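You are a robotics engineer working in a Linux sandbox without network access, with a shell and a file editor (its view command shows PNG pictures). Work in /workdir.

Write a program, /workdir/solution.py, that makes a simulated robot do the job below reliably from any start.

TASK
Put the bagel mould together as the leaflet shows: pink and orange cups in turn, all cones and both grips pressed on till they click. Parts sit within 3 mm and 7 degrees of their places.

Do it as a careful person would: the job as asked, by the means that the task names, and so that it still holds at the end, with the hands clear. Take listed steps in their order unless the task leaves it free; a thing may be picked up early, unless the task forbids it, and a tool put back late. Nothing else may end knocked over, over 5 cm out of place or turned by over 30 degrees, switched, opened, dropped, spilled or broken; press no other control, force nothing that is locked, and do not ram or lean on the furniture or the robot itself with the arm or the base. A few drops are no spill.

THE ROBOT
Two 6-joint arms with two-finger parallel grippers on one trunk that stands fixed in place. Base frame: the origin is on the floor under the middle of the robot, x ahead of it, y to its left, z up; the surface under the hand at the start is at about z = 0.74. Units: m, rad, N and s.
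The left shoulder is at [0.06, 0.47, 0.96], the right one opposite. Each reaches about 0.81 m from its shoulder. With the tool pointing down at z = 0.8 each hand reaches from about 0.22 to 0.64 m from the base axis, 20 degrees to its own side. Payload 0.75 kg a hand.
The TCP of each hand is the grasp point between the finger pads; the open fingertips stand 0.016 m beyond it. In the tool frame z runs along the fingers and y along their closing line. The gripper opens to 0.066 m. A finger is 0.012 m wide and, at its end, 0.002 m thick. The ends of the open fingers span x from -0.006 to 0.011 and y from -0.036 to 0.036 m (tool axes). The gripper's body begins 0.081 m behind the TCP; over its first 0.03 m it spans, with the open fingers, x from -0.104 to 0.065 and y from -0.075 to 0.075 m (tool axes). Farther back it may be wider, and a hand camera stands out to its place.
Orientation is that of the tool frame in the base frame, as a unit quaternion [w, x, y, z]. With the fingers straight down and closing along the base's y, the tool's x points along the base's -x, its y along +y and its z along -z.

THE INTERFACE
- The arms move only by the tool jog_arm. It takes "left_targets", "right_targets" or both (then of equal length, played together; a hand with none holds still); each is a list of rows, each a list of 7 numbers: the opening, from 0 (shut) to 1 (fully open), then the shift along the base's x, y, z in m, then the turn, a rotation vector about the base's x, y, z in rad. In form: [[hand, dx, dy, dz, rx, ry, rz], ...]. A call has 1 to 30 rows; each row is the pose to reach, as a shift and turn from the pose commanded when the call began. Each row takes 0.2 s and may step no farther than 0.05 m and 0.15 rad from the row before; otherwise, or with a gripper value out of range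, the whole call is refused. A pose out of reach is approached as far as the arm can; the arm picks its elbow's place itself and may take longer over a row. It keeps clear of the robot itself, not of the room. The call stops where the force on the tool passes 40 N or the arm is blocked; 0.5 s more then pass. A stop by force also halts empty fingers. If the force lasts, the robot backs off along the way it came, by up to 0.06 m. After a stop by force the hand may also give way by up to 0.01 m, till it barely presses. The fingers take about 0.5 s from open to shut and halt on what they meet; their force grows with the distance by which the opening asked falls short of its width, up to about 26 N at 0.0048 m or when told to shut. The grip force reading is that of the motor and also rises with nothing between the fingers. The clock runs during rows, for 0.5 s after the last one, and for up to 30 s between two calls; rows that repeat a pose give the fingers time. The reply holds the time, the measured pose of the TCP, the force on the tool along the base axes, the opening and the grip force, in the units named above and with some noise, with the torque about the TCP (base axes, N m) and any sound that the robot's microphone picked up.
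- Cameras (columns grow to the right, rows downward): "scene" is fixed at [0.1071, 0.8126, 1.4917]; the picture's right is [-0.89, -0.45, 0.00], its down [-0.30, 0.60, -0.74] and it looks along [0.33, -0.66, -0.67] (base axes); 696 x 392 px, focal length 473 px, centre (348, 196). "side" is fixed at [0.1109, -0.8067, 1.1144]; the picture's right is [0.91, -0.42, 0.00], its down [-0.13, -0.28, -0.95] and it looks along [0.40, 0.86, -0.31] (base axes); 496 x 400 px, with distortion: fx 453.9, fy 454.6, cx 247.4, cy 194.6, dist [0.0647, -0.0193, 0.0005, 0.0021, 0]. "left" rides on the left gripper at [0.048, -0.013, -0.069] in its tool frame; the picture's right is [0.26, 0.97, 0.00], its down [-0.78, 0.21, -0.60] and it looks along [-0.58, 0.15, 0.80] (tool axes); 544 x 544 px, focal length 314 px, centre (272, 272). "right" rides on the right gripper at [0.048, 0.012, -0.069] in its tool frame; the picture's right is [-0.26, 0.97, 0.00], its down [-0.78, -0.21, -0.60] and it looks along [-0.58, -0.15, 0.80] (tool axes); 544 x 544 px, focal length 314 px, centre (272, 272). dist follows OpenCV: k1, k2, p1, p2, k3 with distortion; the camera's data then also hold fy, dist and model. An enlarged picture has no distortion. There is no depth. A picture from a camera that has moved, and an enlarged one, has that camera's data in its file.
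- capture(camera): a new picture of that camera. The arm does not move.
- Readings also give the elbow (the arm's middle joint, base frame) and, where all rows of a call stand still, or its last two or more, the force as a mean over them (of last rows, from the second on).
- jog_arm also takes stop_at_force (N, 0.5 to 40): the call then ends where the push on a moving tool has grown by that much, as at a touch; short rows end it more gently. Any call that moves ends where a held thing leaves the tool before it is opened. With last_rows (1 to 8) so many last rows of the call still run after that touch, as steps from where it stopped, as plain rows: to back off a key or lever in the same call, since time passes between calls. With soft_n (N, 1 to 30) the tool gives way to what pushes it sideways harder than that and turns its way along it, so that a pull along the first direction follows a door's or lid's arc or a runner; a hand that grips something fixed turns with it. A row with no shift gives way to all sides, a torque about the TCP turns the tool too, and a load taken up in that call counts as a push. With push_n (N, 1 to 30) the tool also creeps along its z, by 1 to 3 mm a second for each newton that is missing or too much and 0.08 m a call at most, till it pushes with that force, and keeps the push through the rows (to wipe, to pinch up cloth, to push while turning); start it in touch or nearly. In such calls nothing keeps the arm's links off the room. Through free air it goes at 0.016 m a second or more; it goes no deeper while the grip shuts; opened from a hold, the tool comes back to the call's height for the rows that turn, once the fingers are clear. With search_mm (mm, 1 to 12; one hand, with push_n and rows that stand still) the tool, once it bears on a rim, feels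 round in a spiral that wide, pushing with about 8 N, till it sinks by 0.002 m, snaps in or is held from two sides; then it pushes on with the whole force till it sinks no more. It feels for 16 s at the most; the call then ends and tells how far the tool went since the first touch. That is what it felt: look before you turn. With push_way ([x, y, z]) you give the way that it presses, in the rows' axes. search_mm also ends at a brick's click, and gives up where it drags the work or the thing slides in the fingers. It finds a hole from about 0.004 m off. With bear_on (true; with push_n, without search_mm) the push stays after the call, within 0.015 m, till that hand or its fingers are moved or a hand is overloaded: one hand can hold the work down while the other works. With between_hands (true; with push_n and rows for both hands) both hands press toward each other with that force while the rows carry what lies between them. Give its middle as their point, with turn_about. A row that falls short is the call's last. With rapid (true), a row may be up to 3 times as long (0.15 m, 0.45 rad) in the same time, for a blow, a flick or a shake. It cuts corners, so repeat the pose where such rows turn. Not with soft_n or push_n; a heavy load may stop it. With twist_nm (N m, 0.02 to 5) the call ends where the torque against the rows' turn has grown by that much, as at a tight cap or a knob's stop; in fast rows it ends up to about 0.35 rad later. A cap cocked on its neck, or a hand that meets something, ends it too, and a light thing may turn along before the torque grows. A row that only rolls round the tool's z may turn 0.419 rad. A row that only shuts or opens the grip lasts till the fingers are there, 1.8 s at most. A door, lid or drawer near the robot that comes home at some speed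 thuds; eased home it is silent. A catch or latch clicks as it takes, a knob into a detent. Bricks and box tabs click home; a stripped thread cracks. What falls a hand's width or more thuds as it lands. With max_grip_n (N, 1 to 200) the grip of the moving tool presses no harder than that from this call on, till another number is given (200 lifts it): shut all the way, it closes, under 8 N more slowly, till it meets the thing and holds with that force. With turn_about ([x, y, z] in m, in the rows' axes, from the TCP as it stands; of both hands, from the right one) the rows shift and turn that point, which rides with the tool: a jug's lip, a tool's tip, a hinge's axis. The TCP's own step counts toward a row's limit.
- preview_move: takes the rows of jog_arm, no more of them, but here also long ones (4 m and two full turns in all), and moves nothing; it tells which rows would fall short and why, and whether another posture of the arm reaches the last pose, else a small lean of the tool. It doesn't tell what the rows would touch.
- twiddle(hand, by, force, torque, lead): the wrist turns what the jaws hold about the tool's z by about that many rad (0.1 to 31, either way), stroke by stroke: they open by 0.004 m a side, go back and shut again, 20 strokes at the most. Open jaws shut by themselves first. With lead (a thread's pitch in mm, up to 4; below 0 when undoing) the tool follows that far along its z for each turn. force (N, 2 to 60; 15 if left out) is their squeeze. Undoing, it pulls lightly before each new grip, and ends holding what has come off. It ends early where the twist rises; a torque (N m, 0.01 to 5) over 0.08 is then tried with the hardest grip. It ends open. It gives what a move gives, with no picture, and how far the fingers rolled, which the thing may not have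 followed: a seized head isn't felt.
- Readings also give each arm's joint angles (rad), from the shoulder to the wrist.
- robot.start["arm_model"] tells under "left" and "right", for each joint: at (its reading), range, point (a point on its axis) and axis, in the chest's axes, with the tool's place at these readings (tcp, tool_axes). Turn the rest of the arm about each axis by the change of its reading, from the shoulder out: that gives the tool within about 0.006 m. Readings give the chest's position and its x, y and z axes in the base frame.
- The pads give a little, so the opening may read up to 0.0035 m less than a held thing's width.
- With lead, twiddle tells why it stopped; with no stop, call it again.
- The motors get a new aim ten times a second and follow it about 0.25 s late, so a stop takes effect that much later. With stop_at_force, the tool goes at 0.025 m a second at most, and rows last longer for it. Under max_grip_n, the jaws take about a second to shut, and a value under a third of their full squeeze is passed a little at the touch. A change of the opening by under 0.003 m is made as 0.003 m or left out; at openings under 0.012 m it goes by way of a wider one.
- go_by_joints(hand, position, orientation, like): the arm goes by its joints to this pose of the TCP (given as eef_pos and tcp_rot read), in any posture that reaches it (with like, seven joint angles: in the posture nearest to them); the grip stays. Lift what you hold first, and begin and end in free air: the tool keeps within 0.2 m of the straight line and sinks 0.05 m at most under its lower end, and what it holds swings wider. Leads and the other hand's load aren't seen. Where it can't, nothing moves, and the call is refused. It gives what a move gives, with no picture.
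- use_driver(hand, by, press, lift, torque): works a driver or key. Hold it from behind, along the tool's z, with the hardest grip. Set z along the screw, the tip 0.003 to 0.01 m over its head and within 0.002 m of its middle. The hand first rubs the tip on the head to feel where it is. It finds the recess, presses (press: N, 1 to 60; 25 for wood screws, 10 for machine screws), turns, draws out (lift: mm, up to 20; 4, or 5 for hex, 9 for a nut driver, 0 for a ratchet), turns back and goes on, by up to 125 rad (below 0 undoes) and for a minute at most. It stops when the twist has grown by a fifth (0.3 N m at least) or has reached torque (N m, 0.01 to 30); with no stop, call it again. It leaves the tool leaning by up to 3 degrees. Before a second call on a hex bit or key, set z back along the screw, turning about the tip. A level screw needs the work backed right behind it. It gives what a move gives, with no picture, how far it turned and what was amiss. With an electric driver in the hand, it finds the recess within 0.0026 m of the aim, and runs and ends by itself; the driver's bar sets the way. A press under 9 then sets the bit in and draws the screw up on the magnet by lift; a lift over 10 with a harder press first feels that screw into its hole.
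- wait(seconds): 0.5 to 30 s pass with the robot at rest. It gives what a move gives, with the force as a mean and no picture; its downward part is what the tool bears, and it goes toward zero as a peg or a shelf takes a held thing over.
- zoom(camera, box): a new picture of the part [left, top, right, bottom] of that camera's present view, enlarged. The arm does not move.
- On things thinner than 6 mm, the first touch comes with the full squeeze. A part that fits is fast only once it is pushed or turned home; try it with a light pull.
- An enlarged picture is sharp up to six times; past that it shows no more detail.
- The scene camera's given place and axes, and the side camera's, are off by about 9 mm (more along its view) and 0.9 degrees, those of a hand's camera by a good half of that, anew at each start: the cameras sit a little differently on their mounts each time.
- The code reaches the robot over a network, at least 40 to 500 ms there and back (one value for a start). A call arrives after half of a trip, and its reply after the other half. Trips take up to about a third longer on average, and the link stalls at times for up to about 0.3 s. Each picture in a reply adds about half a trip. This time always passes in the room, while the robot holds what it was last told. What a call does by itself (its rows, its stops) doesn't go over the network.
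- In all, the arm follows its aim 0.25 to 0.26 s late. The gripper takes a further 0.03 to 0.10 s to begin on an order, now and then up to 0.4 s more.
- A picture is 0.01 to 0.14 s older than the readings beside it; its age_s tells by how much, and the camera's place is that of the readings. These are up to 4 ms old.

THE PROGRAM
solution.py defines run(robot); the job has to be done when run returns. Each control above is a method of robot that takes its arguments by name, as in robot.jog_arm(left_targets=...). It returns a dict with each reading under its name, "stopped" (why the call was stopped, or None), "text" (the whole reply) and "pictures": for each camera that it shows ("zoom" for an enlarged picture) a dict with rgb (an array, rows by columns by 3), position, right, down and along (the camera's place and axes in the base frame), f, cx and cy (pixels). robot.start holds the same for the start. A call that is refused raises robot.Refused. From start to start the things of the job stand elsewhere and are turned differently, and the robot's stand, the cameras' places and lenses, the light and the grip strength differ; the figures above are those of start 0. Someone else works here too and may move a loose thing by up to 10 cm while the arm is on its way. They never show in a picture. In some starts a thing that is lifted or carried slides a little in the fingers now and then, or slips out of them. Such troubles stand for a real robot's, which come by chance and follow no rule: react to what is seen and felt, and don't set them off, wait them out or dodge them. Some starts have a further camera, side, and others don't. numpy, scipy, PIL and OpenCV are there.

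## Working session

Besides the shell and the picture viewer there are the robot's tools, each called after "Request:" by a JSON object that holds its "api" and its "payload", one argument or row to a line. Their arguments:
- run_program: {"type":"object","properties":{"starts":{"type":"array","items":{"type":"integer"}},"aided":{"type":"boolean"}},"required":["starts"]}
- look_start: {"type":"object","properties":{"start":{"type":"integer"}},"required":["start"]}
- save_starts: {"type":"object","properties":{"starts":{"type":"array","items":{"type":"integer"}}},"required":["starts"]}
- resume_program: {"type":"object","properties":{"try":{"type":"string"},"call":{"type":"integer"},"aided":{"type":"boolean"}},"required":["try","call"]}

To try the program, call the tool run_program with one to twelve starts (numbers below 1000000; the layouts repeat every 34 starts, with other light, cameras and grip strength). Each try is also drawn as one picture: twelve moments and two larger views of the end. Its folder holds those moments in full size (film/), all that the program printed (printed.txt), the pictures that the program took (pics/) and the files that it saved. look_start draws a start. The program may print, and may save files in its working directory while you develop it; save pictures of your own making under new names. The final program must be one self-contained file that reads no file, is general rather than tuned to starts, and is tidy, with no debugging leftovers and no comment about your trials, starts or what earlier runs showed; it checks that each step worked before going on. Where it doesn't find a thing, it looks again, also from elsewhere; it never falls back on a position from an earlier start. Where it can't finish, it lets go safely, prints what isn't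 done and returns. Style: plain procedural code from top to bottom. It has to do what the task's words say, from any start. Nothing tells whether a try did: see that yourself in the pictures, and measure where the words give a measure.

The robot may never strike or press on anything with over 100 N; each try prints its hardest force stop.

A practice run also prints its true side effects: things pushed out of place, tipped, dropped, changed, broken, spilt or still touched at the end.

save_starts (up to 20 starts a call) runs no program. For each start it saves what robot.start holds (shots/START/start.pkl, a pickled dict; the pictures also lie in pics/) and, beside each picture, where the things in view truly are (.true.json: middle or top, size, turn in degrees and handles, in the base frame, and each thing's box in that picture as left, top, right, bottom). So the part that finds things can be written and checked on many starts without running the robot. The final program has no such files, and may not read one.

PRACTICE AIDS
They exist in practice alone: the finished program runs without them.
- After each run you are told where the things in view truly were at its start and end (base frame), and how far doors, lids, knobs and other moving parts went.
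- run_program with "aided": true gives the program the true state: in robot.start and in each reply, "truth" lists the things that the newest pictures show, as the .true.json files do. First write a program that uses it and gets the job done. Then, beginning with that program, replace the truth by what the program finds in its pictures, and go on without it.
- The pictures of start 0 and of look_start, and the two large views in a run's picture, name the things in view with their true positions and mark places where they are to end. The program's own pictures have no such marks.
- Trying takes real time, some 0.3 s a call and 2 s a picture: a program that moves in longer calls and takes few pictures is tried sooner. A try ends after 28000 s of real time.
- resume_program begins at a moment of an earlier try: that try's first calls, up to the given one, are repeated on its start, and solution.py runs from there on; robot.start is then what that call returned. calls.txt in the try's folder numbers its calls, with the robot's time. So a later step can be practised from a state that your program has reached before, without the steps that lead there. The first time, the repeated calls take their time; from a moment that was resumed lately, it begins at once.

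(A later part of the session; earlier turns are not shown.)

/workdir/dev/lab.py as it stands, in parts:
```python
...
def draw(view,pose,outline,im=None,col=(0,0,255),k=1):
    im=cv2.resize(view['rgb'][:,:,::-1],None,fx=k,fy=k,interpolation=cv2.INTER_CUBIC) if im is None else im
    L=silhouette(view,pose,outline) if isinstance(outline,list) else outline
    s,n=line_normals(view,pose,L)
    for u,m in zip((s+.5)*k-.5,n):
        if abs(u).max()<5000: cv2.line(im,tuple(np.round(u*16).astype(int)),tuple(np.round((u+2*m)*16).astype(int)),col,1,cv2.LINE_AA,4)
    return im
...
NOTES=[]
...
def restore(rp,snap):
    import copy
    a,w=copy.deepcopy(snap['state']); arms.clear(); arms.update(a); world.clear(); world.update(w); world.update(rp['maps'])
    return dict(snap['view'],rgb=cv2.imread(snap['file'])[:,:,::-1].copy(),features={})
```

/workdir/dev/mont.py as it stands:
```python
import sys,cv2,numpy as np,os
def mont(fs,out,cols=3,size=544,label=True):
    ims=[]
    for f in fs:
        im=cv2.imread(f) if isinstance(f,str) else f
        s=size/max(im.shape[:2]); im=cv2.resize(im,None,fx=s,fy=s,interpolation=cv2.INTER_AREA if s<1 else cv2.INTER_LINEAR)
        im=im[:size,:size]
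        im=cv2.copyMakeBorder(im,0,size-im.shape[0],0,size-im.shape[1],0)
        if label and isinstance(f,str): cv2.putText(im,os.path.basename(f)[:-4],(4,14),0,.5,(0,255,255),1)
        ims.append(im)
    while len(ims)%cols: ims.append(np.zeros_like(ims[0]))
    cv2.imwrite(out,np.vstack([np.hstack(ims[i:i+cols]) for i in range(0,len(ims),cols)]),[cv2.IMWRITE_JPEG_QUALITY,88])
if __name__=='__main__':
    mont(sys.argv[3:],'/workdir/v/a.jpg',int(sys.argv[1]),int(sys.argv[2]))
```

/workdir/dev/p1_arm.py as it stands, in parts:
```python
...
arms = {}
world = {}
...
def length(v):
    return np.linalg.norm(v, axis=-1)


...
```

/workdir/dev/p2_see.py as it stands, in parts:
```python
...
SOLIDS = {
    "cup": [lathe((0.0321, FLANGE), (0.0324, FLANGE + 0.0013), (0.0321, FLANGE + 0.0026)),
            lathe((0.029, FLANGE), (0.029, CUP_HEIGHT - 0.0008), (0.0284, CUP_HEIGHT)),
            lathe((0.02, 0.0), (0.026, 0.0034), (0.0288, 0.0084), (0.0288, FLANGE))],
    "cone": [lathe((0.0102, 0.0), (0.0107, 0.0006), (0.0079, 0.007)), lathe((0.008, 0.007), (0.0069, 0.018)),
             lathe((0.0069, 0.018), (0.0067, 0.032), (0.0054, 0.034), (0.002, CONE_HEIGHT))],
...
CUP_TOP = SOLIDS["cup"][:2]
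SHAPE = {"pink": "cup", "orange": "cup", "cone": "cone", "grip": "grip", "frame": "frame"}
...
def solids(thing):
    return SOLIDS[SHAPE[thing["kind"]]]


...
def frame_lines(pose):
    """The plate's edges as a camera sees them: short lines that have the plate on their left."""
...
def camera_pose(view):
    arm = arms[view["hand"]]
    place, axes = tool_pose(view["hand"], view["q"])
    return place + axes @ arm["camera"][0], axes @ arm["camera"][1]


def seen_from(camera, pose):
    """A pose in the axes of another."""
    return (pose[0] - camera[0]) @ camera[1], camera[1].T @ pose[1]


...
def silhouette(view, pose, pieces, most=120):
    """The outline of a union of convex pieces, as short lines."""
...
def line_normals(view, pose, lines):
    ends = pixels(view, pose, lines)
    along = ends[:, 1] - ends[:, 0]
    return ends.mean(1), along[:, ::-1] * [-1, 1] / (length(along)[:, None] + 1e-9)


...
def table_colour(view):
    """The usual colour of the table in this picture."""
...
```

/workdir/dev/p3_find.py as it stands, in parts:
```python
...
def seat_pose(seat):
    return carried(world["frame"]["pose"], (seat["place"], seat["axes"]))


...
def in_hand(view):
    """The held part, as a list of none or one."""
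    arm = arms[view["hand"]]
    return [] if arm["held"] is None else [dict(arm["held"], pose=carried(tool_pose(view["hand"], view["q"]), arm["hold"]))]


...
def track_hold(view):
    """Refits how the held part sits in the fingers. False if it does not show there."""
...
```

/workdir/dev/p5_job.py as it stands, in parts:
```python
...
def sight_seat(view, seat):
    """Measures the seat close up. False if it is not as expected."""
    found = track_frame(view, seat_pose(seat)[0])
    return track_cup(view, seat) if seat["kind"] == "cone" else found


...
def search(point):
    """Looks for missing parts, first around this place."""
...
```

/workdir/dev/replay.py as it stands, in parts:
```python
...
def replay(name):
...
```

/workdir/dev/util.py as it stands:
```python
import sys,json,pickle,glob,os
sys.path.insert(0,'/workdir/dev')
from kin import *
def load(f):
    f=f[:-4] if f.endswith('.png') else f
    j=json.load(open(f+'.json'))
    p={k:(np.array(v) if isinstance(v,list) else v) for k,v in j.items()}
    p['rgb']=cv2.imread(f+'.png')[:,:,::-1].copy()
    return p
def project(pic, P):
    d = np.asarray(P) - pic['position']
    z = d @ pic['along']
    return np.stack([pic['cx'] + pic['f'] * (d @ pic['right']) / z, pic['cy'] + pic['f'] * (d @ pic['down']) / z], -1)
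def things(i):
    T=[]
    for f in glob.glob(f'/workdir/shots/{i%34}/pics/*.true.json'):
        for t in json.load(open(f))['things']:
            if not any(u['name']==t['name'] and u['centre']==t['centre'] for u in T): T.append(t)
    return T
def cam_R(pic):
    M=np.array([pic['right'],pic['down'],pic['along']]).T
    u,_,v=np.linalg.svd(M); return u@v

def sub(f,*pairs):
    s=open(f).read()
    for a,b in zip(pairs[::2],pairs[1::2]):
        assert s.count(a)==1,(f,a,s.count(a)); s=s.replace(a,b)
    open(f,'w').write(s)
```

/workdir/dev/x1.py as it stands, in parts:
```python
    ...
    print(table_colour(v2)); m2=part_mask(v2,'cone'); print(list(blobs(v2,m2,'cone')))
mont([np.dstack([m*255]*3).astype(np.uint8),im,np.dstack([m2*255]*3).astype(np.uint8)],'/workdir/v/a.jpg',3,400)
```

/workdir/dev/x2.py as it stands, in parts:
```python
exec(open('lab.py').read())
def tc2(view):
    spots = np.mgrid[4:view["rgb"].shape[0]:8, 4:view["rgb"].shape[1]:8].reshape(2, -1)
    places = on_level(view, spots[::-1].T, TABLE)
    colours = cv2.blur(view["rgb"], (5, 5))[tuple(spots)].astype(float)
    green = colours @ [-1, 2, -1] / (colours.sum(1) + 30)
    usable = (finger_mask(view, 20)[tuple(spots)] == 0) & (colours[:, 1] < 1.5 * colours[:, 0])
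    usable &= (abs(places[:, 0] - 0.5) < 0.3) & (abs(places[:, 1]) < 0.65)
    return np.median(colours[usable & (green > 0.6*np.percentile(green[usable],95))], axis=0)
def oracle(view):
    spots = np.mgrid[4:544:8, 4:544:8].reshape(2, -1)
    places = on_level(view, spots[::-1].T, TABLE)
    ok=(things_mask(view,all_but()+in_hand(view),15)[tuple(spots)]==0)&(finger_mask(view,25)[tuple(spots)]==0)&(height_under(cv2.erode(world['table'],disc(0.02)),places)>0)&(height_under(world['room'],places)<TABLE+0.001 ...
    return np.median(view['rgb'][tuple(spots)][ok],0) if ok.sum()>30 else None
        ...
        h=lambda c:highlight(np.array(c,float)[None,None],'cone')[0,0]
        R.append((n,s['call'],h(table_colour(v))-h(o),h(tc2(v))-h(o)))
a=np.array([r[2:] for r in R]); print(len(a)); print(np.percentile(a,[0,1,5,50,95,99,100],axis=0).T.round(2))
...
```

```bash
cd /workdir/dev; python3 - <<'E'
s=open('x2.py').read()
s=s.replace("def tc2(view):","def tc2(view,k=0.6,p=95):").replace("0.6*np.percentile(green[usable],95)","k*np.percentile(green[usable],p)")
s=s.replace("h(table_colour(v))-h(o),h(tc2(v))-h(o)","*[h(tc2(v,k,p))-h(o) for k,p in((0.5,95),(0.4,95),(0.3,95),(0.4,90),(0.5,90),(0.5,85))]")
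open('x2.py','w').write(s)
E
python3 x2.py
```

```text
643
[[-0.64 -0.4  -0.14 -0.02  0.01  0.02  0.09]
 [-0.61 -0.4  -0.13 -0.02  0.01  0.02  0.09]
 [-0.61 -0.38 -0.13 -0.02  0.01  0.03  0.14]
 [-0.61 -0.4  -0.13 -0.02  0.01  0.1   1.29]
 [-0.64 -0.4  -0.14 -0.02  0.01  0.04  1.24]
 [-0.64 -0.4  -0.13 -0.02  0.01  0.89  1.38]]
[('011_start28', 46, -0.61), ('011_start10', 88, -0.48), ('011_start13', 85, -0.45), ('011_start13', 77, -0.45), ('011_start20', 247, -0.43), ('011_start32', 48, -0.42), ('011_start15', 58, -0.4), ('011_start28', 117, -0.39)]
```

```bash
cd /workdir/dev; cat > x3.py <<'E'
exec(open('x2.py').read().split('R=[]')[0])
ims=[]
for n,c in (('011_start28',46),('011_start10',88),('011_start13',85),('011_start20',247)):
    rp=replay(n); s=[s for s in rp['snaps'] if s['call']==c][0]; v=restore(rp,s)
    print(tc2(v,0.4),oracle(v),table_colour(v)); ims.append(v['rgb'][:,:,::-1].copy())
mont(ims,'/workdir/v/a.jpg',4,350)
E
python3 x3.py
```

```text
[48. 60. 58.] [79.  98.5 95. ] [167. 179. 187.]
[51. 62. 57.] [77. 93. 85.] [189. 196. 200.]
[69. 76. 68.] [ 98. 112.  99.] [227. 220. 216.]
[56.5 65.  58. ] [80. 93. 83.] [195.  196.  196.5]
```

View /workdir/v/a.jpg

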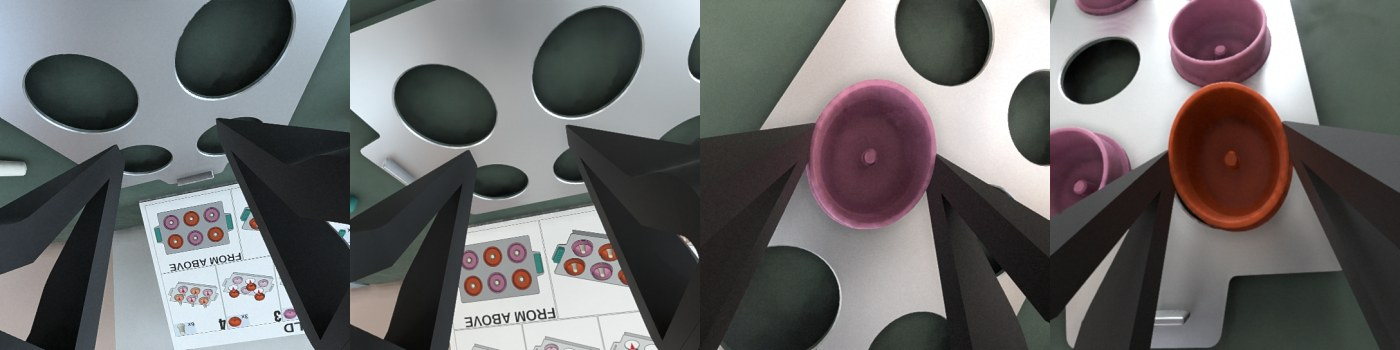

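```bash
cd /workdir; awk -F/ '$1>=64 && $1<=112' runs/011_start13/notes.txt | cut -c1-130 | head -70
```

```text
64/162s PLAN pink left [286.4 238.2] (0.058, 0.62, 0.0) 0.38 mount [535.9 1.9]
67/172s seen [-1.0 0.9 0.2] 0.88
68/174s settle [-0.4 -1.4 -0.5 2.2 1.9 -5.5]
69/175s settle [1.3 0.8 0.5 3.5 -0.8 -3.5]
70/176s settle [0.6 -1.2 1.0 0.0 0.7 -1.6]
71/177s settle [0.2 -0.7 0.2 2.1 -0.2 -0.1]
72/179s down [-0.2 0.2 -0.8 2.8 -6.8 -1.3] [-2.7 2.2 1.8]
74/182s gap 48.60
77/188s slid? [-0.6 0.0 0.5 -0.3 -28.2 59.8] 0.76 1.35
77/188s hold [-0.6 0.0 0.5 -0.3 -28.2 59.8] 0.76 0.79
77/188s frame [0.6 -0.1 -0.6 2.8 0.9 0.6] 0.81 125.20
79/190s slid? [-0.1 0.1 -0.1 -9.1 33.6 58.6] 0.73 1.17
79/190s hold [-0.1 0.1 -0.1 -9.1 33.6 58.6] 0.73 0.78
79/190s frame [0.2 -0.0 -1.2 -0.5 -1.2 0.5] 0.84 83.54
79/190s settle [-2.1 -0.3 -5.9 21.3 45.6 50.3]
80/193s settle [0.9 0.6 -1.3 22.5 17.9 18.3]
81/194s settle [0.9 0.1 1.1 21.2 6.8 4.5]
82/196s settle [-1.0 -0.2 0.5 22.4 11.3 -4.2]
85/198s slid? [-0.4 0.9 0.7 -17.3 157.5 -25.4] 0.72 1.21
85/198s hold [-0.4 0.9 0.7 -17.3 157.5 -25.4] 0.72 0.80
85/198s frame [-0.1 -0.1 -1.1 -0.1 -1.1 0.4] 0.86 79.18
85/198s settle [-0.1 1.6 -0.4 154.3 47.7 -24.7]
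86/201s settle [0.5 0.3 3.3 118.4 57.0 -3.2]
87/202s settle [-0.5 -0.1 3.7 100.0 63.2 -3.1]
88/204s settle [0.1 -0.1 2.5 86.9 61.1 -3.1]
90/206s in [4.1 -2.3 -2.1 78.4 56.4 -7.8] [-5.1 5.4 0.9] False
91/208s on [-0.3 0.4 -3.5 7.0 5.6 4.1] [-7.7 5.6 1.9] False
93/209s slid? [-0.3 -0.5 -1.9 -13.1 331.5 -34.6] 0.76 1.13
93/209s hold [0.5 -0.5 -0.1 -1.0 3.4 -1.2] 0.67 0.80
93/209s frame [0.8 -0.6 -1.0 3.3 -0.8 -1.7] 0.81 78.92
93/209s settle [-1.1 -0.2 -0.6 2.3 0.2 -9.1]
94/212s settle [0.7 -1.7 6.7 -7.6 -7.9 -3.1]
95/213s settle [1.4 0.1 3.2 0.6 -4.9 7.5]
96/214s settle [-1.0 0.4 -2.0 9.0 0.3 -1.4]
102/230s slid? [-0.9 -0.0 -2.0 -18.7 349.3 -51.2] 0.78 1.25
102/230s hold [-0.9 -0.0 -2.0 -18.7 349.3 -51.2] 0.78 0.79
102/230s frame [0.1 0.0 -0.7 -0.6 1.2 -1.1] 0.82 152.52
103/230s slid? [-0.0 -0.2 0.0 -23.5 3.0 -33.5] 0.79 1.09
103/230s hold [0.0 -0.3 0.1 -0.8 -4.2 -5.8] 0.72 0.79
105/236s slid? [0.1 -0.1 -0.3 -20.9 11.3 -34.2] 0.80 1.08
105/236s hold [0.1 -0.1 -0.1 -0.9 -3.6 -5.6] 0.75 0.78
108/241s put True True [-0.2 2.5 1.4 4.3 4.0 6.6] [-7.2 1.3 11.7]
111/246s PLAN pink left [474.9 343.4] (0.058, 0.62, 0.0) 0.37 mount [537.4 1.0]
```

```bash
cd /workdir; awk -F/ '$1>=59 && $1<=133' runs/011_start28/notes.txt | cut -c1-130 | grep -v hold | head -70
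```

```text
59/146s PLAN pink left [499.3 347.0] (0.058, 0.25, 0.0) 0.14 mount [539.3 89.3]
61/151s seen [-0.6 -1.3 -0.4] 0.86
62/153s settle [-2.1 1.5 -0.7 3.4 2.1 3.9]
63/154s settle [0.7 -0.4 1.2 -2.4 -3.8 -4.8]
64/155s down [-0.0 -0.2 -0.9 -3.9 -0.3 -4.0] [1.1 -1.2 1.7]
66/158s gap 50.40
69/164s slid? [0.4 -0.4 -0.8 -20.2 -221.8 -93.3] 0.93 1.28
69/164s frame [-0.3 0.2 -0.5 -0.2 0.2 -1.6] 0.87 140.61
71/167s slid? [0.1 -0.2 -0.0 2.2 18.8 -77.8] 0.91 1.39
71/167s frame [0.3 0.1 -0.7 -0.6 -0.2 -2.2] 0.86 100.18
71/167s settle [0.6 1.8 1.9 21.1 11.0 -60.3]
72/170s settle [-1.1 0.2 1.7 6.8 13.9 -27.5]
73/171s settle [0.2 -1.4 2.5 -10.3 7.3 -10.0]
74/172s settle [1.1 0.2 2.1 -7.4 2.4 -2.3]
76/174s in [-0.6 -0.1 -8.2 -0.2 8.9 -4.1] [-0.7 0.3 1.4] False
77/175s in [-0.8 0.4 -4.3 0.9 10.5 1.4] [-1.4 2.7 3.3] False
79/176s slid? [-1.4 -0.2 -0.2 47.7 -15.0 -40.9] 0.87 1.31
79/176s frame [-3.0 2.4 -0.7 -0.5 -0.5 11.0] 0.83 83.61
79/176s settle [0.3 0.8 6.8 -39.0 -16.2 -46.2]
80/178s settle [-1.0 -0.6 -0.0 -35.3 -11.5 -27.6]
81/180s settle [-0.8 -0.4 1.0 -36.4 -11.5 -21.4]
82/181s settle [0.5 0.8 1.7 -34.1 -18.3 -16.1]
84/183s in [-0.1 1.4 -5.3 -37.5 -14.3 -8.9] [-2.1 3.1 0.8] False
85/184s in [-0.9 1.2 -4.4 -37.2 -9.3 -10.6] [1.7 -0.2 1.4] False
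87/186s slid? [0.6 0.2 1.0 9.5 -414.8 -46.8] 0.90 1.23
87/186s frame [-1.2 0.2 -0.8 -1.1 -0.7 4.2] 0.86 94.55
87/186s settle [6.2 -0.4 4.7 -114.0 -408.5 -58.2]
88/188s settle [1.9 3.6 -9.5 -120.9 -312.9 -23.3]
89/189s settle [0.8 1.4 -9.1 -121.8 -273.7 -27.0]
90/190s settle [-0.1 1.1 -9.4 -113.1 -243.3 -30.5]
92/194s in [-7.1 4.8 -7.5 -118.2 -217.5 -41.3] [0.1 0.5 1.6] False
93/195s in [-7.8 3.2 -5.6 -124.3 -215.3 -39.1] [-0.5 1.8 7.5] False
98/209s frame [-1.4 -0.1 -1.0 0.2 0.7 8.4] 0.90 168.87
100/210s slid? [-1.0 -0.1 -0.7 45.2 382.2 -16.7] 0.93 1.18
100/210s frame [0.0 -0.2 -1.5 -0.9 1.8 -0.9] 0.86 137.44
100/210s settle [-1.1 3.7 -0.7 379.8 2.6 -11.2]
101/213s settle [0.1 0.3 3.8 248.6 36.0 -8.5]
102/214s settle [-0.3 -1.0 6.6 161.6 58.7 -17.6]
103/215s settle [-0.4 -1.0 5.6 122.6 61.8 -23.4]
105/218s in [1.0 -3.3 -7.3 106.5 72.6 -24.2] [1.3 0.4 0.1] False
106/219s in [1.3 -3.6 -3.4 105.0 73.4 -20.4] [0.1 0.0 2.1] False
107/221s on [-2.1 -0.1 -3.5 0.5 3.2 -8.0] [-8.3 4.9 4.4] False
109/222s frame [-1.3 3.3 -1.0 0.4 3.2 13.4] 0.82 60.50
109/222s settle [-1.3 2.9 8.2 1.7 -6.0 8.3]
110/224s settle [0.9 0.1 6.7 -5.6 -16.5 7.6]
111/225s settle [0.2 0.5 -3.7 5.5 -0.2 3.2]
112/226s settle [-0.6 0.4 -4.6 9.6 1.6 3.0]
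114/228s in [-1.1 -0.4 -4.3 1.2 -3.1 -0.2] [-5.0 1.3 4.0] False
115/229s in [-0.8 -0.2 -4.1 2.3 -5.8 -0.2] [-6.4 2.9 5.0] False
117/231s slid? [0.1 0.4 1.0 6.2 -423.2 -19.6] 0.89 1.33
117/231s frame [-1.8 1.8 -0.9 0.3 2.7 10.5] 0.84 68.91
117/231s settle [-1.5 -4.5 5.4 -427.6 23.3 -32.1]
118/233s settle [-3.9 -3.6 -9.1 -266.3 -9.9 -22.4]
119/234s settle [-2.4 0.4 -9.6 -160.3 -23.0 2.3]
120/236s settle [-0.8 -0.7 -5.7 -105.8 -35.7 21.6]
122/238s in [-1.4 3.0 -5.9 -67.2 -48.5 32.9] [-5.0 2.2 4.8] False
123/239s in [-1.8 3.7 -5.9 -63.1 -48.7 31.6] [-2.5 2.0 5.9] False
129/247s put True True [-0.4 -0.5 -0.9 0.7 6.7 -0.4] [-5.5 1.2 4.4]
132/252s PLAN pink left [424.5 514.3] (0.058, 0.25, 0.0) 0.08 mount [530.8 97.0]
```

```bash
cd /workdir/dev; cat > x4.py <<'E'
exec(open('lab.py').read())
ims=[]
for n,cs in (('011_start13',(77,85,102)),('011_start28',(69,87,117))):
    rp=replay(n)
    for c in cs:
        s=[s for s in rp['snaps'] if s['call']==c][0]; v=restore(rp,s); arm=arms[v['hand']]
        squash = max(0.0, 1 - (v["gap"] + 0.0007) / arm["grasp"]["style"]["width"])
        track_hold(v); across=arm['hold'][1][1]
        pieces = [piece - squash * np.outer(piece @ across, across) for piece in SOLIDS['cup']]
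        im=draw(v,seen_from(camera_pose(v),in_hand(v)[0]['pose']),pieces,k=2,col=(0,255,0))
        ims.append(im[150:850,200:900])
mont(ims,'/workdir/v/a.jpg',3,520)
E
python3 x4.py
```

```text
(no output)
```

View /workdir/v/a.jpg

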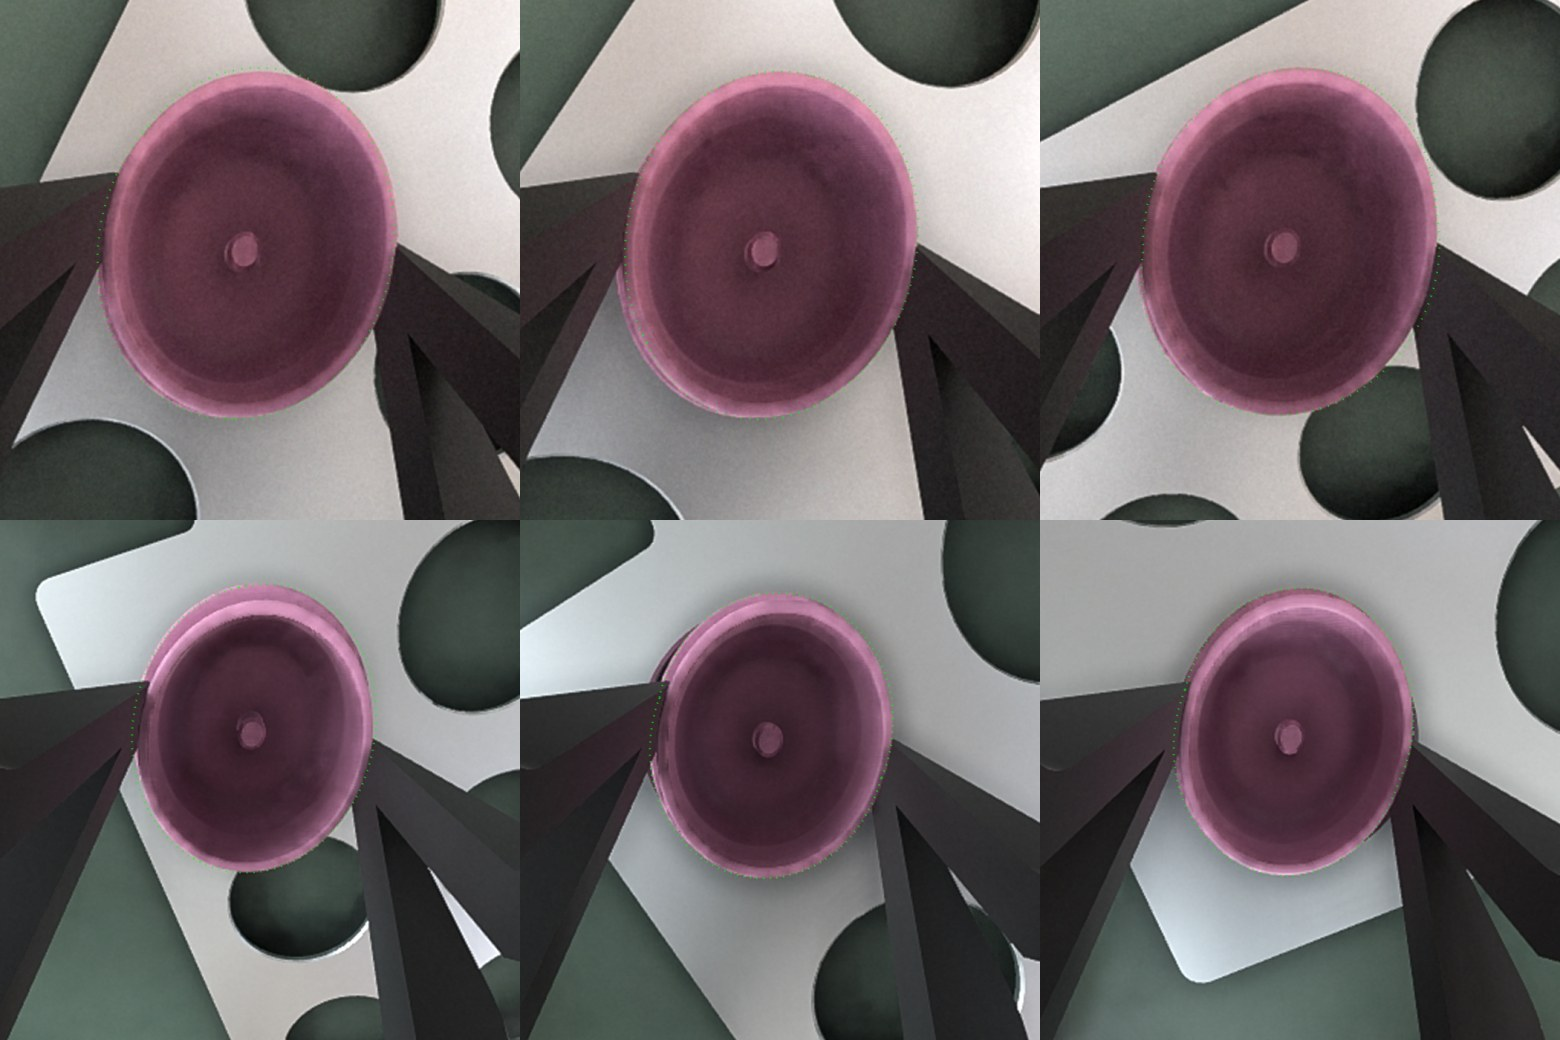

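```bash
cd /workdir/dev; cat > att.py <<'E'
import sys,glob,re,collections
tot=collections.defaultdict(list)
for f in sorted(glob.glob('/workdir/runs/%s_*/notes.txt'%sys.argv[1])):
    L=open(f).read().split('\n'); blocks=[]
    for l in L:
        if ' PLAN ' in l: blocks.append([l])
        elif blocks: blocks[-1].append(l)
    for b in blocks:
        if ' mount ' not in b[0]: continue
        kind=b[0].split()[2]; kind='cup' if kind in('pink','orange') else kind
        if not any(' gap ' in l for l in b): continue
        calls=sorted({l.split('/')[0] for l in b if ' hold ' in l},key=int)
        put=any(' put ' in l for l in b); n=len(calls)-1
        slid=[l for l in b if ' hold ' in l and max(abs(float(x)) for x in re.search(r'\[(.*?)\]',l).group(1).split()[3:])>55]
        tot[kind].append((n,put))
        if n>1 or put: print(f.split('/')[-2],b[0][:95],'| looks',n,'put' if put else '','slid' * bool(slid),len(slid) or '')
for k,v in tot.items(): print(k,len(v),'first time',sum(n==1 and not p for n,p in v),'put down',sum(p for n,p in v))
E
python3 att.py 011
```

```text
011_start0 262/508s PLAN cone left [400.0 -40.0] (0.0135, 0.62, 0.0) 0.40 mount [598.2 68.8] | looks 5   
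011_start0 333/619s PLAN cone right [460.0 -180.0] (0.0135, 0.62, 0.0) 0.77 mount [582.5 -11.7] | looks 3  slid 1
011_start0 516/946s PLAN cone right [420.0 -180.0] (0.0135, 0.45, 0.0) 0.16 mount [498.1 -0.1] | looks 6   
011_start10 132/244s PLAN pink left [415.0 289.5] (0.058, 0.45, 0.0) 0.20 mount [510.0 19.9] | looks 2 put slid 3
011_start10 288/484s PLAN cone left [400.0 -40.0] (0.0135, 0.62, 0.0) 0.56 mount [592.5 30.3] | looks 2   
011_start13 64/162s PLAN pink left [286.4 238.2] (0.058, 0.62, 0.0) 0.38 mount [535.9 1.9] | looks 6 put slid 4
011_start13 136/281s PLAN pink left [394.3 529.0] (0.058, 0.62, 0.0) 0.76 mount [469.0 -95.1] | looks 2   
011_start13 202/385s PLAN orange right [360.0 -40.0] (0.058, 0.45, 0.0) 0.20 mount [551.0 -81.2] | looks 2 put slid 1
011_start13 311/570s PLAN cone right [560.0 -440.0] (0.0135, 0.45, 0.0) 0.16 mount [551.8 -83.3] | looks 5   
011_start13 526/924s PLAN cone left [360.0 60.0] (0.0135, 0.45, 0.0) 0.16 mount [455.1 -15.6] | looks 2   
011_start13 626/1090s PLAN grip right [559.2 -290.2] (0.02, 0.0, 0.0) 1.15 mount [520.2 -153.1] | looks 2   
011_start13 678/1175s PLAN grip left [320.5 0.8] (0.02, 0.0, 0.0) 1.13 mount [472.5 135.9] | looks 13 put  
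011_start15 70/154s PLAN pink left [315.9 45.7] (0.058, 0.25, 0.0) 0.04 mount [449.6 40.0] | looks 5 put slid 2
011_start15 247/377s PLAN cone left [362.4 104.8] (0.0135, 0.45, 0.0) 0.13 mount [530.0 47.8] | looks 2   
011_start15 401/603s PLAN cone left [340.0 -40.0] (0.0135, 0.25, 0.0) 0.15 mount [447.1 44.2] | looks 2   
011_start15 582/863s PLAN grip left [340.1 1.2] (0.02, 0.25, 0.0) 1.10 mount [474.9 275.3] | looks 2   
011_start2 207/373s PLAN cone right [560.0 -400.0] (0.0135, 0.62, 0.0) 0.63 mount [583.5 -20.3] | looks 2   
011_start2 484/840s PLAN cone left [560.0 420.0] (0.0135, 0.25, 0.0) 0.09 mount [495.7 146.4] | looks 2  slid 1
011_start20 44/108s PLAN pink left [384.6 409.6] (0.058, 0.72, 0.0) 0.70 mount [501.8 -67.5] | looks 2   
011_start20 104/192s PLAN pink left [751.4 375.0] (0.058, 0.72, 0.0) 1.97 mount [416.8 -149.2] | looks 3 put slid 1
011_start20 132/235s PLAN pink left [540.0 380.0] (0.058, 0.72, 0.0) 1.98 mount [417.0 -150.4] | looks 2 put slid 1
011_start20 188/316s PLAN orange left [410.4 297.7] (0.058, 0.45, 0.0) 0.20 mount [502.9 15.6] | looks 2   
011_start20 219/354s PLAN orange right [340.5 153.3] (0.058, 0.72, 0.0) 0.62 mount [500.4 -151.4] | looks 5 put slid 5
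011_start24 69/175s PLAN pink left [563.1 232.9] (0.058, 0.72, 0.0) 0.87 mount [471.4 -110.3] | looks 2 put slid 2
011_start24 160/330s PLAN orange left [357.3 417.8] (0.058, 0.45, 0.0) 0.19 mount [544.5 60.8] | looks 3 put slid 2
011_start24 216/420s PLAN orange left [500.0 220.0] (0.058, 0.62, 0.0) 0.26 mount [465.0 -25.7] | looks 2   
011_start28 59/146s PLAN pink left [499.3 347.0] (0.058, 0.25, 0.0) 0.14 mount [539.3 89.3] | looks 9 put slid 5
011_start28 156/282s PLAN pink left [540.0 320.0] (0.058, 0.62, 0.0) 0.27 mount [498.5 -16.0] | looks 3  slid 1
011_start28 299/471s PLAN cone left [360.0 100.0] (0.0135, 0.62, 0.0) 0.43 mount [571.5 23.6] | looks 3   
011_start28 643/979s PLAN grip left [359.4 -160.7] (0.02, -0.55, 0.0) 1.98 mount [607.8 89.4] | looks 13 put  
011_start31 113/221s PLAN orange left [494.0 473.3] (0.058, 0.62, 0.0) 0.31 mount [561.9 31.2] | looks 3   
011_start31 409/691s PLAN cone right [360.0 -20.0] (0.0135, 0.25, 0.0) 0.10 mount [464.5 -32.3] | looks 6  slid 1
011_start31 552/902s PLAN grip right [509.7 -438.0] (0.02, 0.25, 0.0) 1.07 mount [468.1 -183.8] | looks 2   
011_start32 222/354s PLAN cone left [320.0 140.0] (0.0135, 0.45, 0.0) 0.23 mount [513.5 7.6] | looks 2   
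011_start32 522/775s PLAN grip left [339.1 -139.8] (0.02, -0.55, 0.0) 1.88 mount [563.9 64.9] | looks 13 put  
011_start33 130/268s PLAN orange left [488.2 269.8] (0.058, 0.72, 0.0) 0.99 mount [539.6 -40.8] | looks 2   
011_start33 362/659s PLAN cone right [340.0 -20.0] (0.0135, 0.25, 0.0) 0.10 mount [454.8 -42.2] | looks 2   
011_start33 561/988s PLAN grip left [338.5 39.4] (0.02, 0.0, 0.0) 1.12 mount [494.3 188.1] | looks 5   
cup 82 first time 65 put down 10
cone 71 first time 57 put down 0
grip 27 first time 20 put down 3
```

```bash
cd /workdir; awk -F/ '$1>=678 && $1<=745' runs/011_start13/notes.txt | cut -c1-130 | head -48; echo; awk -F/ '$1>=643 && $1<=668' runs/011_start28/notes.txt | cut -c1-130 | head -26;  echo; awk -F/ '$1>=522 && $1<=550' runs/011_start32/notes.txt | cut -c1-130 | head -30
```

```text
678/1175s PLAN grip left [320.5 0.8] (0.02, 0.0, 0.0) 1.13 mount [472.5 135.9]
681/1184s seen [-0.5 -1.1 -0.4] 0.88
682/1186s settle [-0.1 0.6 -1.7 -4.6 -1.6 5.8]
684/1189s down [-0.3 0.5 1.8 2.4 4.3 0.7] [3.2 -6.2 -3.1]
686/1191s gap 18.20
689/1196s hold [-0.2 0.0 -0.9 1.2 3.8 -1.1] 0.97 0.66
689/1196s frame [3.3 3.4 1.6 -0.2 -0.7 -16.8] 0.65 29.11
691/1198s hold [-0.0 -0.0 0.0 -0.6 0.6 -0.8] 0.95 0.71
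691/1198s frame [0.3 0.5 1.6 -0.3 -0.4 -3.0] 0.68 16.36
693/1200s hold [-0.0 -0.0 -0.1 0.7 3.5 -1.3] 0.96 0.71
693/1200s frame [0.2 0.2 1.2 -0.4 -0.3 4.9] 0.58 11.60
695/1202s hold [0.0 -0.0 -0.0 -0.1 0.7 0.1] 0.96 0.71
695/1202s frame [0.2 0.3 1.8 -0.6 -0.4 5.7] 0.52 11.37
698/1206s hold [0.1 -0.0 -0.0 -0.9 -2.4 0.7] 0.95 0.71
698/1206s frame [0.2 0.5 1.7 -0.3 -0.6 -0.6] 0.77 27.56
700/1208s hold [-0.0 -0.0 -0.0 0.6 1.3 0.6] 0.94 0.70
700/1208s frame [0.1 -0.3 1.3 -0.2 -0.4 1.3] 0.64 19.19
702/1210s hold [-0.0 0.0 0.0 0.0 0.7 -1.0] 0.96 0.71
702/1210s frame [0.0 -0.2 0.9 -0.2 -0.2 7.3] 0.51 10.71
704/1212s hold [0.0 0.0 0.0 -0.5 -0.3 -0.1] 0.96 0.71
704/1212s frame [0.1 -0.2 1.0 -0.2 -0.1 7.5] 0.61 12.17
707/1215s hold [0.0 -0.0 0.0 -0.2 -1.0 0.6] 0.95 0.71
707/1215s frame [-0.0 -0.3 1.4 -0.2 -0.2 0.3] 0.77 30.01
709/1218s hold [-0.0 0.0 -0.0 0.1 1.0 -0.6] 0.96 0.71
709/1218s frame [0.0 -0.2 1.1 -0.2 -0.3 2.0] 0.61 15.79
711/1219s hold [0.0 -0.0 -0.0 0.2 0.4 0.2] 0.95 0.71
711/1219s frame [0.1 0.2 1.6 -0.5 -0.4 6.1] 0.59 11.15
713/1222s hold [-0.0 0.0 0.0 -0.1 0.1 -0.2] 0.96 0.71
713/1222s frame [0.0 0.1 1.7 -0.5 -0.3 1.9] 0.57 11.93
715/1224s hold [0.0 -0.0 0.0 -0.6 -2.2 0.6] 0.96 0.71
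717/1226s hold [0.0 0.0 0.0 0.1 -0.2 -0.8] 0.97 0.71
719/1230s put True True [-0.8 0.7 -0.9 4.3 -2.5 2.9] [-1.6 0.8 6.1]
722/1234s PLAN grip left [500.7 239.2] (0.02, 0.25, 0.0) 1.13 mount [475.9 139.5]
724/1236s seen [-0.7 -0.3 -0.0] 0.89
725/1238s settle [-3.4 -0.8 -4.0 6.2 12.1 -3.3]
726/1240s settle [0.1 -0.6 0.7 0.5 -1.7 0.4]
727/1241s down [1.8 -0.5 3.3 -4.2 -11.0 4.8] [-5.3 3.1 1.5]
729/1243s gap 18.20
733/1253s hold [-0.5 -0.1 -0.1 1.7 -6.9 -0.7] 0.98 0.71
733/1253s frame [-0.2 -1.1 0.4 -0.4 -0.4 7.6] 0.73 39.21
735/1255s hold [-0.0 -0.0 0.0 1.4 -3.2 0.1] 0.98 0.70
735/1255s frame [-1.1 -0.9 0.3 -0.2 -1.9 16.2] 0.87 29.54
735/1255s settle [-0.3 -2.0 -1.3 -6.5 -9.5 11.5]
736/1257s settle [0.0 0.3 -1.4 -0.1 -5.6 9.1]
737/1258s in [-1.2 0.7 -9.3 0.3 -2.3 9.4] [-1.1 2.0 4.3] False
738/1260s in [0.1 -0.1 -1.6 -3.2 -8.4 9.5] [0.3 -0.7 4.4] False
739/1261s on [-0.9 -0.1 -1.4 0.7 -1.2 -0.4] [1.0 -1.4 10.3] False
740/1262s press [2.4 -3.0 15.6] True

643/979s PLAN grip left [359.4 -160.7] (0.02, -0.55, 0.0) 1.98 mount [607.8 89.4]
647/991s seen [1.5 -2.7 -0.3] 0.85
648/993s settle [1.2 0.8 -0.4 -3.9 -0.5 -1.3]
649/994s settle [-0.0 0.8 -0.7 -0.8 -0.2 -1.8]
650/995s down [0.7 0.1 -0.2 0.7 1.0 2.3] [0.5 1.0 1.1]
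652/997s gap 18.30
655/1002s hold [1.2 0.2 0.0 0.7 1.7 -0.2] 0.93 0.66
655/1002s frame [0.4 1.8 0.6 1.0 0.5 15.9] 0.93 50.12
657/1004s hold [0.0 0.0 0.0 0.3 0.7 0.1] 0.94 0.67
657/1004s frame [-0.5 0.6 0.3 0.1 0.4 4.2] 0.82 22.93
657/1004s settle [0.8 1.2 -4.1 5.4 -2.1 8.9]
658/1005s settle [-0.4 -0.6 -0.8 -5.1 -1.5 4.9]
659/1007s settle [0.1 0.9 -0.6 0.8 -4.9 -4.4]
660/1008s settle [-0.0 0.7 -0.0 -2.7 0.6 5.1]
662/1010s in [0.1 0.8 -9.5 0.2 -1.2 0.3] [-1.8 1.8 3.7] False
663/1011s in [0.1 0.8 -9.5 0.2 -1.2 0.3] [-5.8 5.1 7.1] False
665/1012s hold [-0.1 0.0 0.2 -0.3 -2.2 0.2] 0.91 0.68
665/1012s frame [-0.1 0.5 0.3 -0.7 0.5 3.7] 0.68 15.54
667/1014s hold [-0.0 0.0 0.0 0.1 -1.1 0.0] 0.92 0.68
667/1014s frame [0.4 0.6 0.3 -0.7 0.7 -2.0] 0.63 13.17

522/775s PLAN grip left [339.1 -139.8] (0.02, -0.55, 0.0) 1.88 mount [563.9 64.9]
525/784s seen [0.1 -2.8 2.0] 0.86
526/785s settle [0.1 1.2 -1.6 0.2 -0.8 -3.9]
527/786s settle [1.0 2.3 -1.5 5.1 -1.1 3.4]
528/788s settle [0.3 0.8 -0.4 -2.9 4.5 6.7]
529/789s down [0.9 -0.0 -0.2 0.4 -3.1 -5.5] [0.1 -0.5 1.8]
531/791s gap 18.40
534/795s hold [0.2 0.4 -0.5 2.7 1.5 4.0] 0.88 0.67
534/795s frame [0.6 -0.7 -0.4 2.0 0.9 4.8] 0.84 57.73
536/797s hold [0.0 0.1 0.0 -0.4 0.3 -1.2] 0.88 0.67
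536/797s frame [-0.3 0.7 -0.2 1.5 -0.2 7.9] 0.62 26.46
536/797s settle [1.6 2.7 -7.2 2.7 9.4 15.0]
537/798s settle [-1.0 -0.3 -0.4 3.1 -3.4 -2.0]
538/799s settle [-0.1 -0.0 0.1 -0.7 -5.2 -1.5]
539/800s in [-1.1 -0.0 -8.8 0.1 0.8 -2.1] [-2.6 1.4 2.5] False
540/802s in [-1.2 0.2 -8.3 1.0 -0.2 -3.3] [-4.1 2.1 4.7] False
542/803s hold [-0.2 0.0 0.4 0.2 -5.8 2.4] 0.86 0.67
542/803s frame [-0.9 2.0 -0.2 0.3 -0.0 10.3] 0.56 20.06
542/803s settle [-1.2 2.9 9.2 -2.1 -8.1 12.7]
543/804s settle [0.8 -0.0 3.3 -1.2 -10.8 11.2]
544/805s settle [0.1 0.7 0.9 3.1 -11.1 4.4]
545/806s settle [0.4 0.2 0.2 -0.1 -14.1 4.4]
546/807s in [-0.7 0.1 -9.1 -0.6 -8.0 5.8] [0.2 -1.4 1.3] False
547/808s in [-0.6 -0.0 -7.9 -1.3 -8.9 5.4] [-1.6 1.6 4.7] False
549/810s hold [-0.1 0.0 0.1 0.1 -1.9 0.8] 0.88 0.67
549/810s frame [-1.0 1.1 -0.1 0.8 -0.5 5.5] 0.62 22.92
549/810s settle [-1.0 0.4 6.9 -2.5 -12.5 8.6]
550/811s settle [-0.1 0.9 2.9 -2.2 -7.8 10.5]
```

```bash
cd /workdir/dev; cat > x5.py <<'E'
exec(open('lab.py').read())
ims=[]
for n,cs in eval(sys.argv[1]):
    rp=replay(n)
    for c in cs:
        s=[s for s in rp['snaps'] if s['call']==c][0]; v=restore(rp,s); arm=arms[v['hand']]
        track_hold(v); h=in_hand(v)[0]
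        seat=min((x for x in world['seats'] if x['part'] is None and x['kind']==h['kind']),key=lambda x:length(seat_pose(x)[0]-h['pose'][0]))
        sight_seat(v,seat); cam=camera_pose(v)
        im=draw(v,seen_from(cam,h['pose']),solids(h),k=2,col=(0,255,0))
        fp=seen_from(cam,world['frame']['pose'])
        im=draw(v,fp,frame_lines(fp),im,k=2)
        for x in world['seats']:
            if x['part'] is not None and SHAPE[x['kind']]=='cup': im=draw(v,seen_from(cam,x['part']['pose'] if seat.get('cup') is x else seat_pose(x)),CUP_TOP,im,k=2,col=(255,0,0))
        ims.append(im)
mont(ims,'/workdir/v/a.jpg',3,560)
E
python3 x5.py "(('011_start13',(689,691,735)),('011_start28',(657,)),('011_start32',(534,536)))"
```

```text
(no output)
```

View /workdir/v/a.jpg

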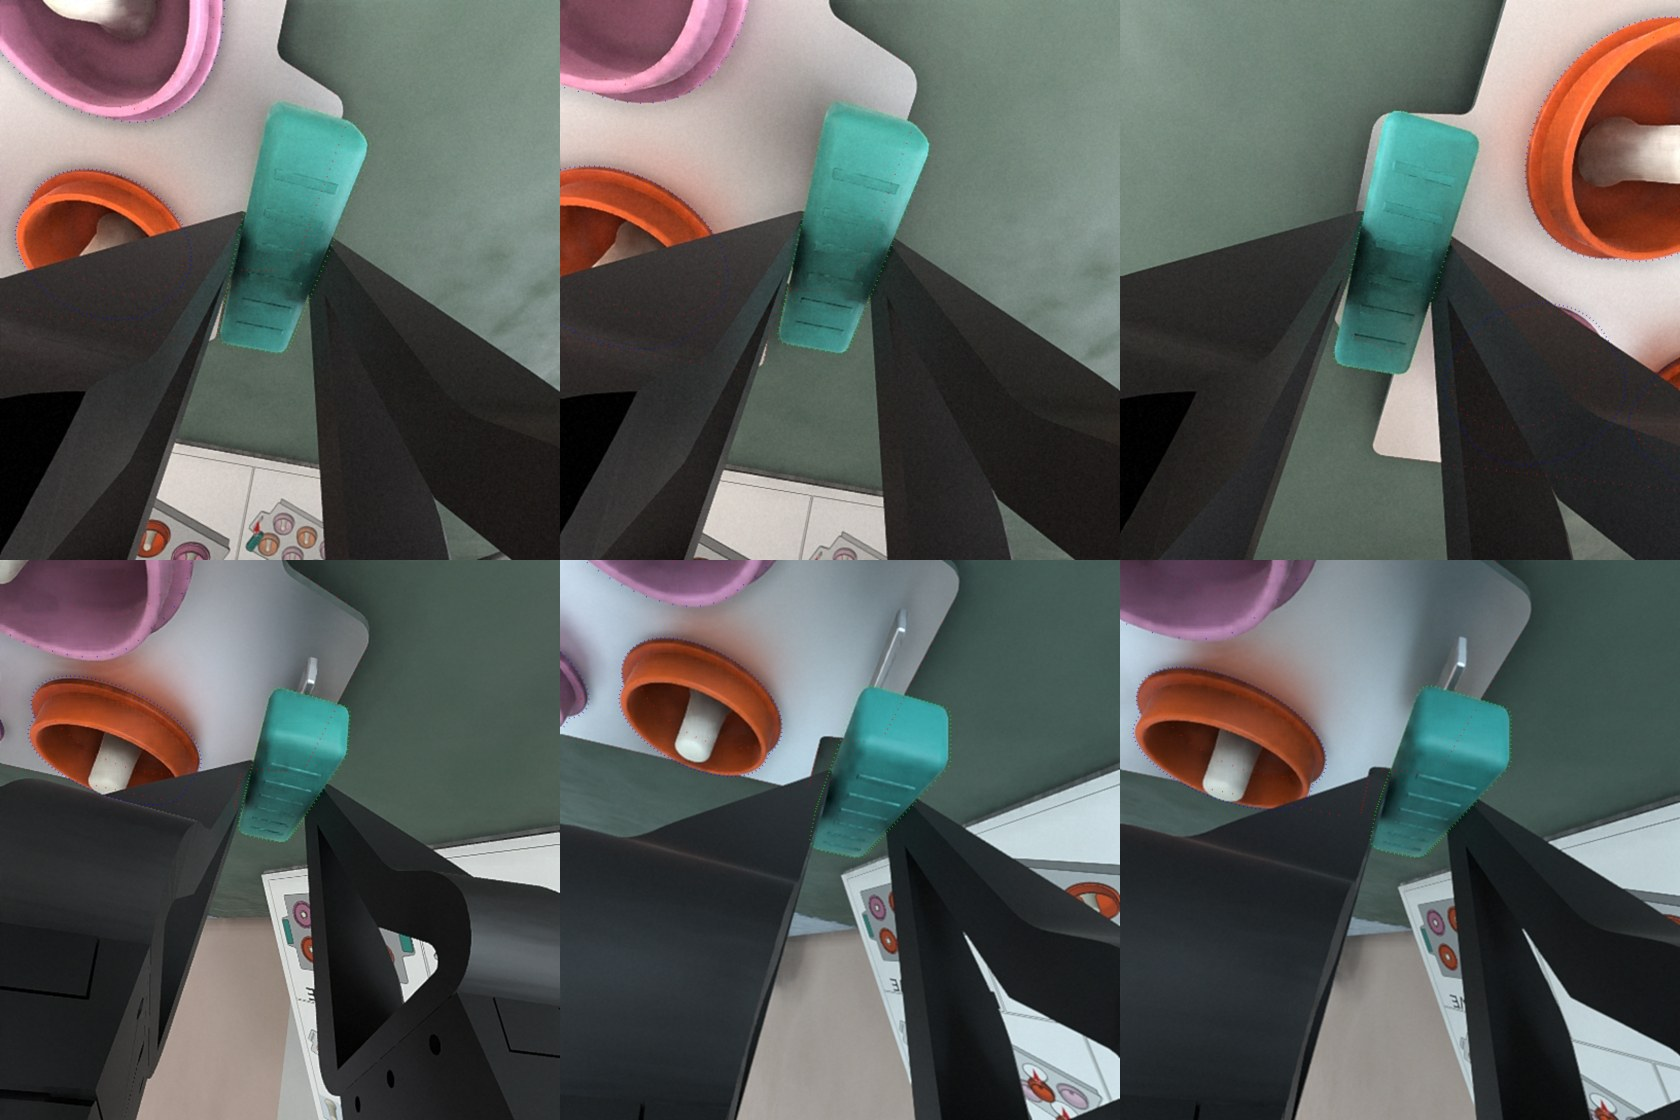

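```bash
cd /workdir/dev; cat > x6.py <<'E'
exec(open('lab.py').read())
ims=[]
def dots(v,pose,L,im,k,col):
    L=silhouette(v,pose,L) if isinstance(L,list) else L
    for u in (line_normals(v,pose,L)[0]+.5)*k-.5:
        if abs(u).max()<5000: cv2.circle(im,tuple(np.round(u*16).astype(int)),24,col,-1,cv2.LINE_AA,4)
for n,cs in eval(sys.argv[1]):
    rp=replay(n)
    for c in cs:
        s=[s for s in rp['snaps'] if s['call']==c][0]; v=restore(rp,s); arm=arms[v['hand']]
        track_hold(v); h=in_hand(v)[0]
        seat=min((x for x in world['seats'] if x['part'] is None and x['kind']==h['kind']),key=lambda x:length(seat_pose(x)[0]-h['pose'][0]))
        print(n,c,sight_seat(v,seat),NOTES[-1]); cam=camera_pose(v); k=2
        im=cv2.resize(v['rgb'][:,:,::-1],None,fx=k,fy=k,interpolation=cv2.INTER_CUBIC)
        dots(v,seen_from(cam,h['pose']),solids(h),im,k,(0,255,255))
        fp=seen_from(cam,world['frame']['pose'])
        dots(v,fp,frame_lines(fp),im,k,(0,0,255))
        dots(v,fp,[SOLIDS['frame'][2]],im,k,(255,0,255));dots(v,fp,[SOLIDS['frame'][3]],im,k,(255,0,255))
        for x in world['seats']:
            if x['part'] is not None and SHAPE[x['kind']]=='cup': dots(v,seen_from(cam,x['part']['pose'] if seat.get('cup') is x else seat_pose(x)),CUP_TOP,im,k,(255,0,0))
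        ims.append(im[:760,100:860] if v['hand']=='left' else im[:760,228:988])
mont(ims,'/workdir/v/a.jpg',2,760)
E
python3 x6.py "(('011_start13',(689,)),('011_start28',(657,)),('011_start32',(534,536)))"
```

```text
011_start13 689 True ('frame', array([  3.26319286,   3.39950419,   1.59734465,  -0.21658845,  -0.70527182, -16.77535825]), np.float64(0.6469182250036545), np.float64(29.11132012516445))
011_start28 657 True ('frame', array([-0.47949788,  0.61273511,  0.34697156,  0.10836948,  0.40095379,  4.22338999]), np.float64(0.819058649293722), np.float64(22.933642180224215))
011_start32 534 True ('frame', array([ 0.64280389, -0.6550426 , -0.4417189 ,  2.02342441,  0.86001103,  4.8193942 ]), np.float64(0.8366650439946269), np.float64(57.72988803562926))
011_start32 536 True ('frame', array([-0.31123606,  0.73722697, -0.23204207,  1.5464399 , -0.1732955 ,  7.86766952]), np.float64(0.6154426072587622), np.float64(26.464032112126773))
```

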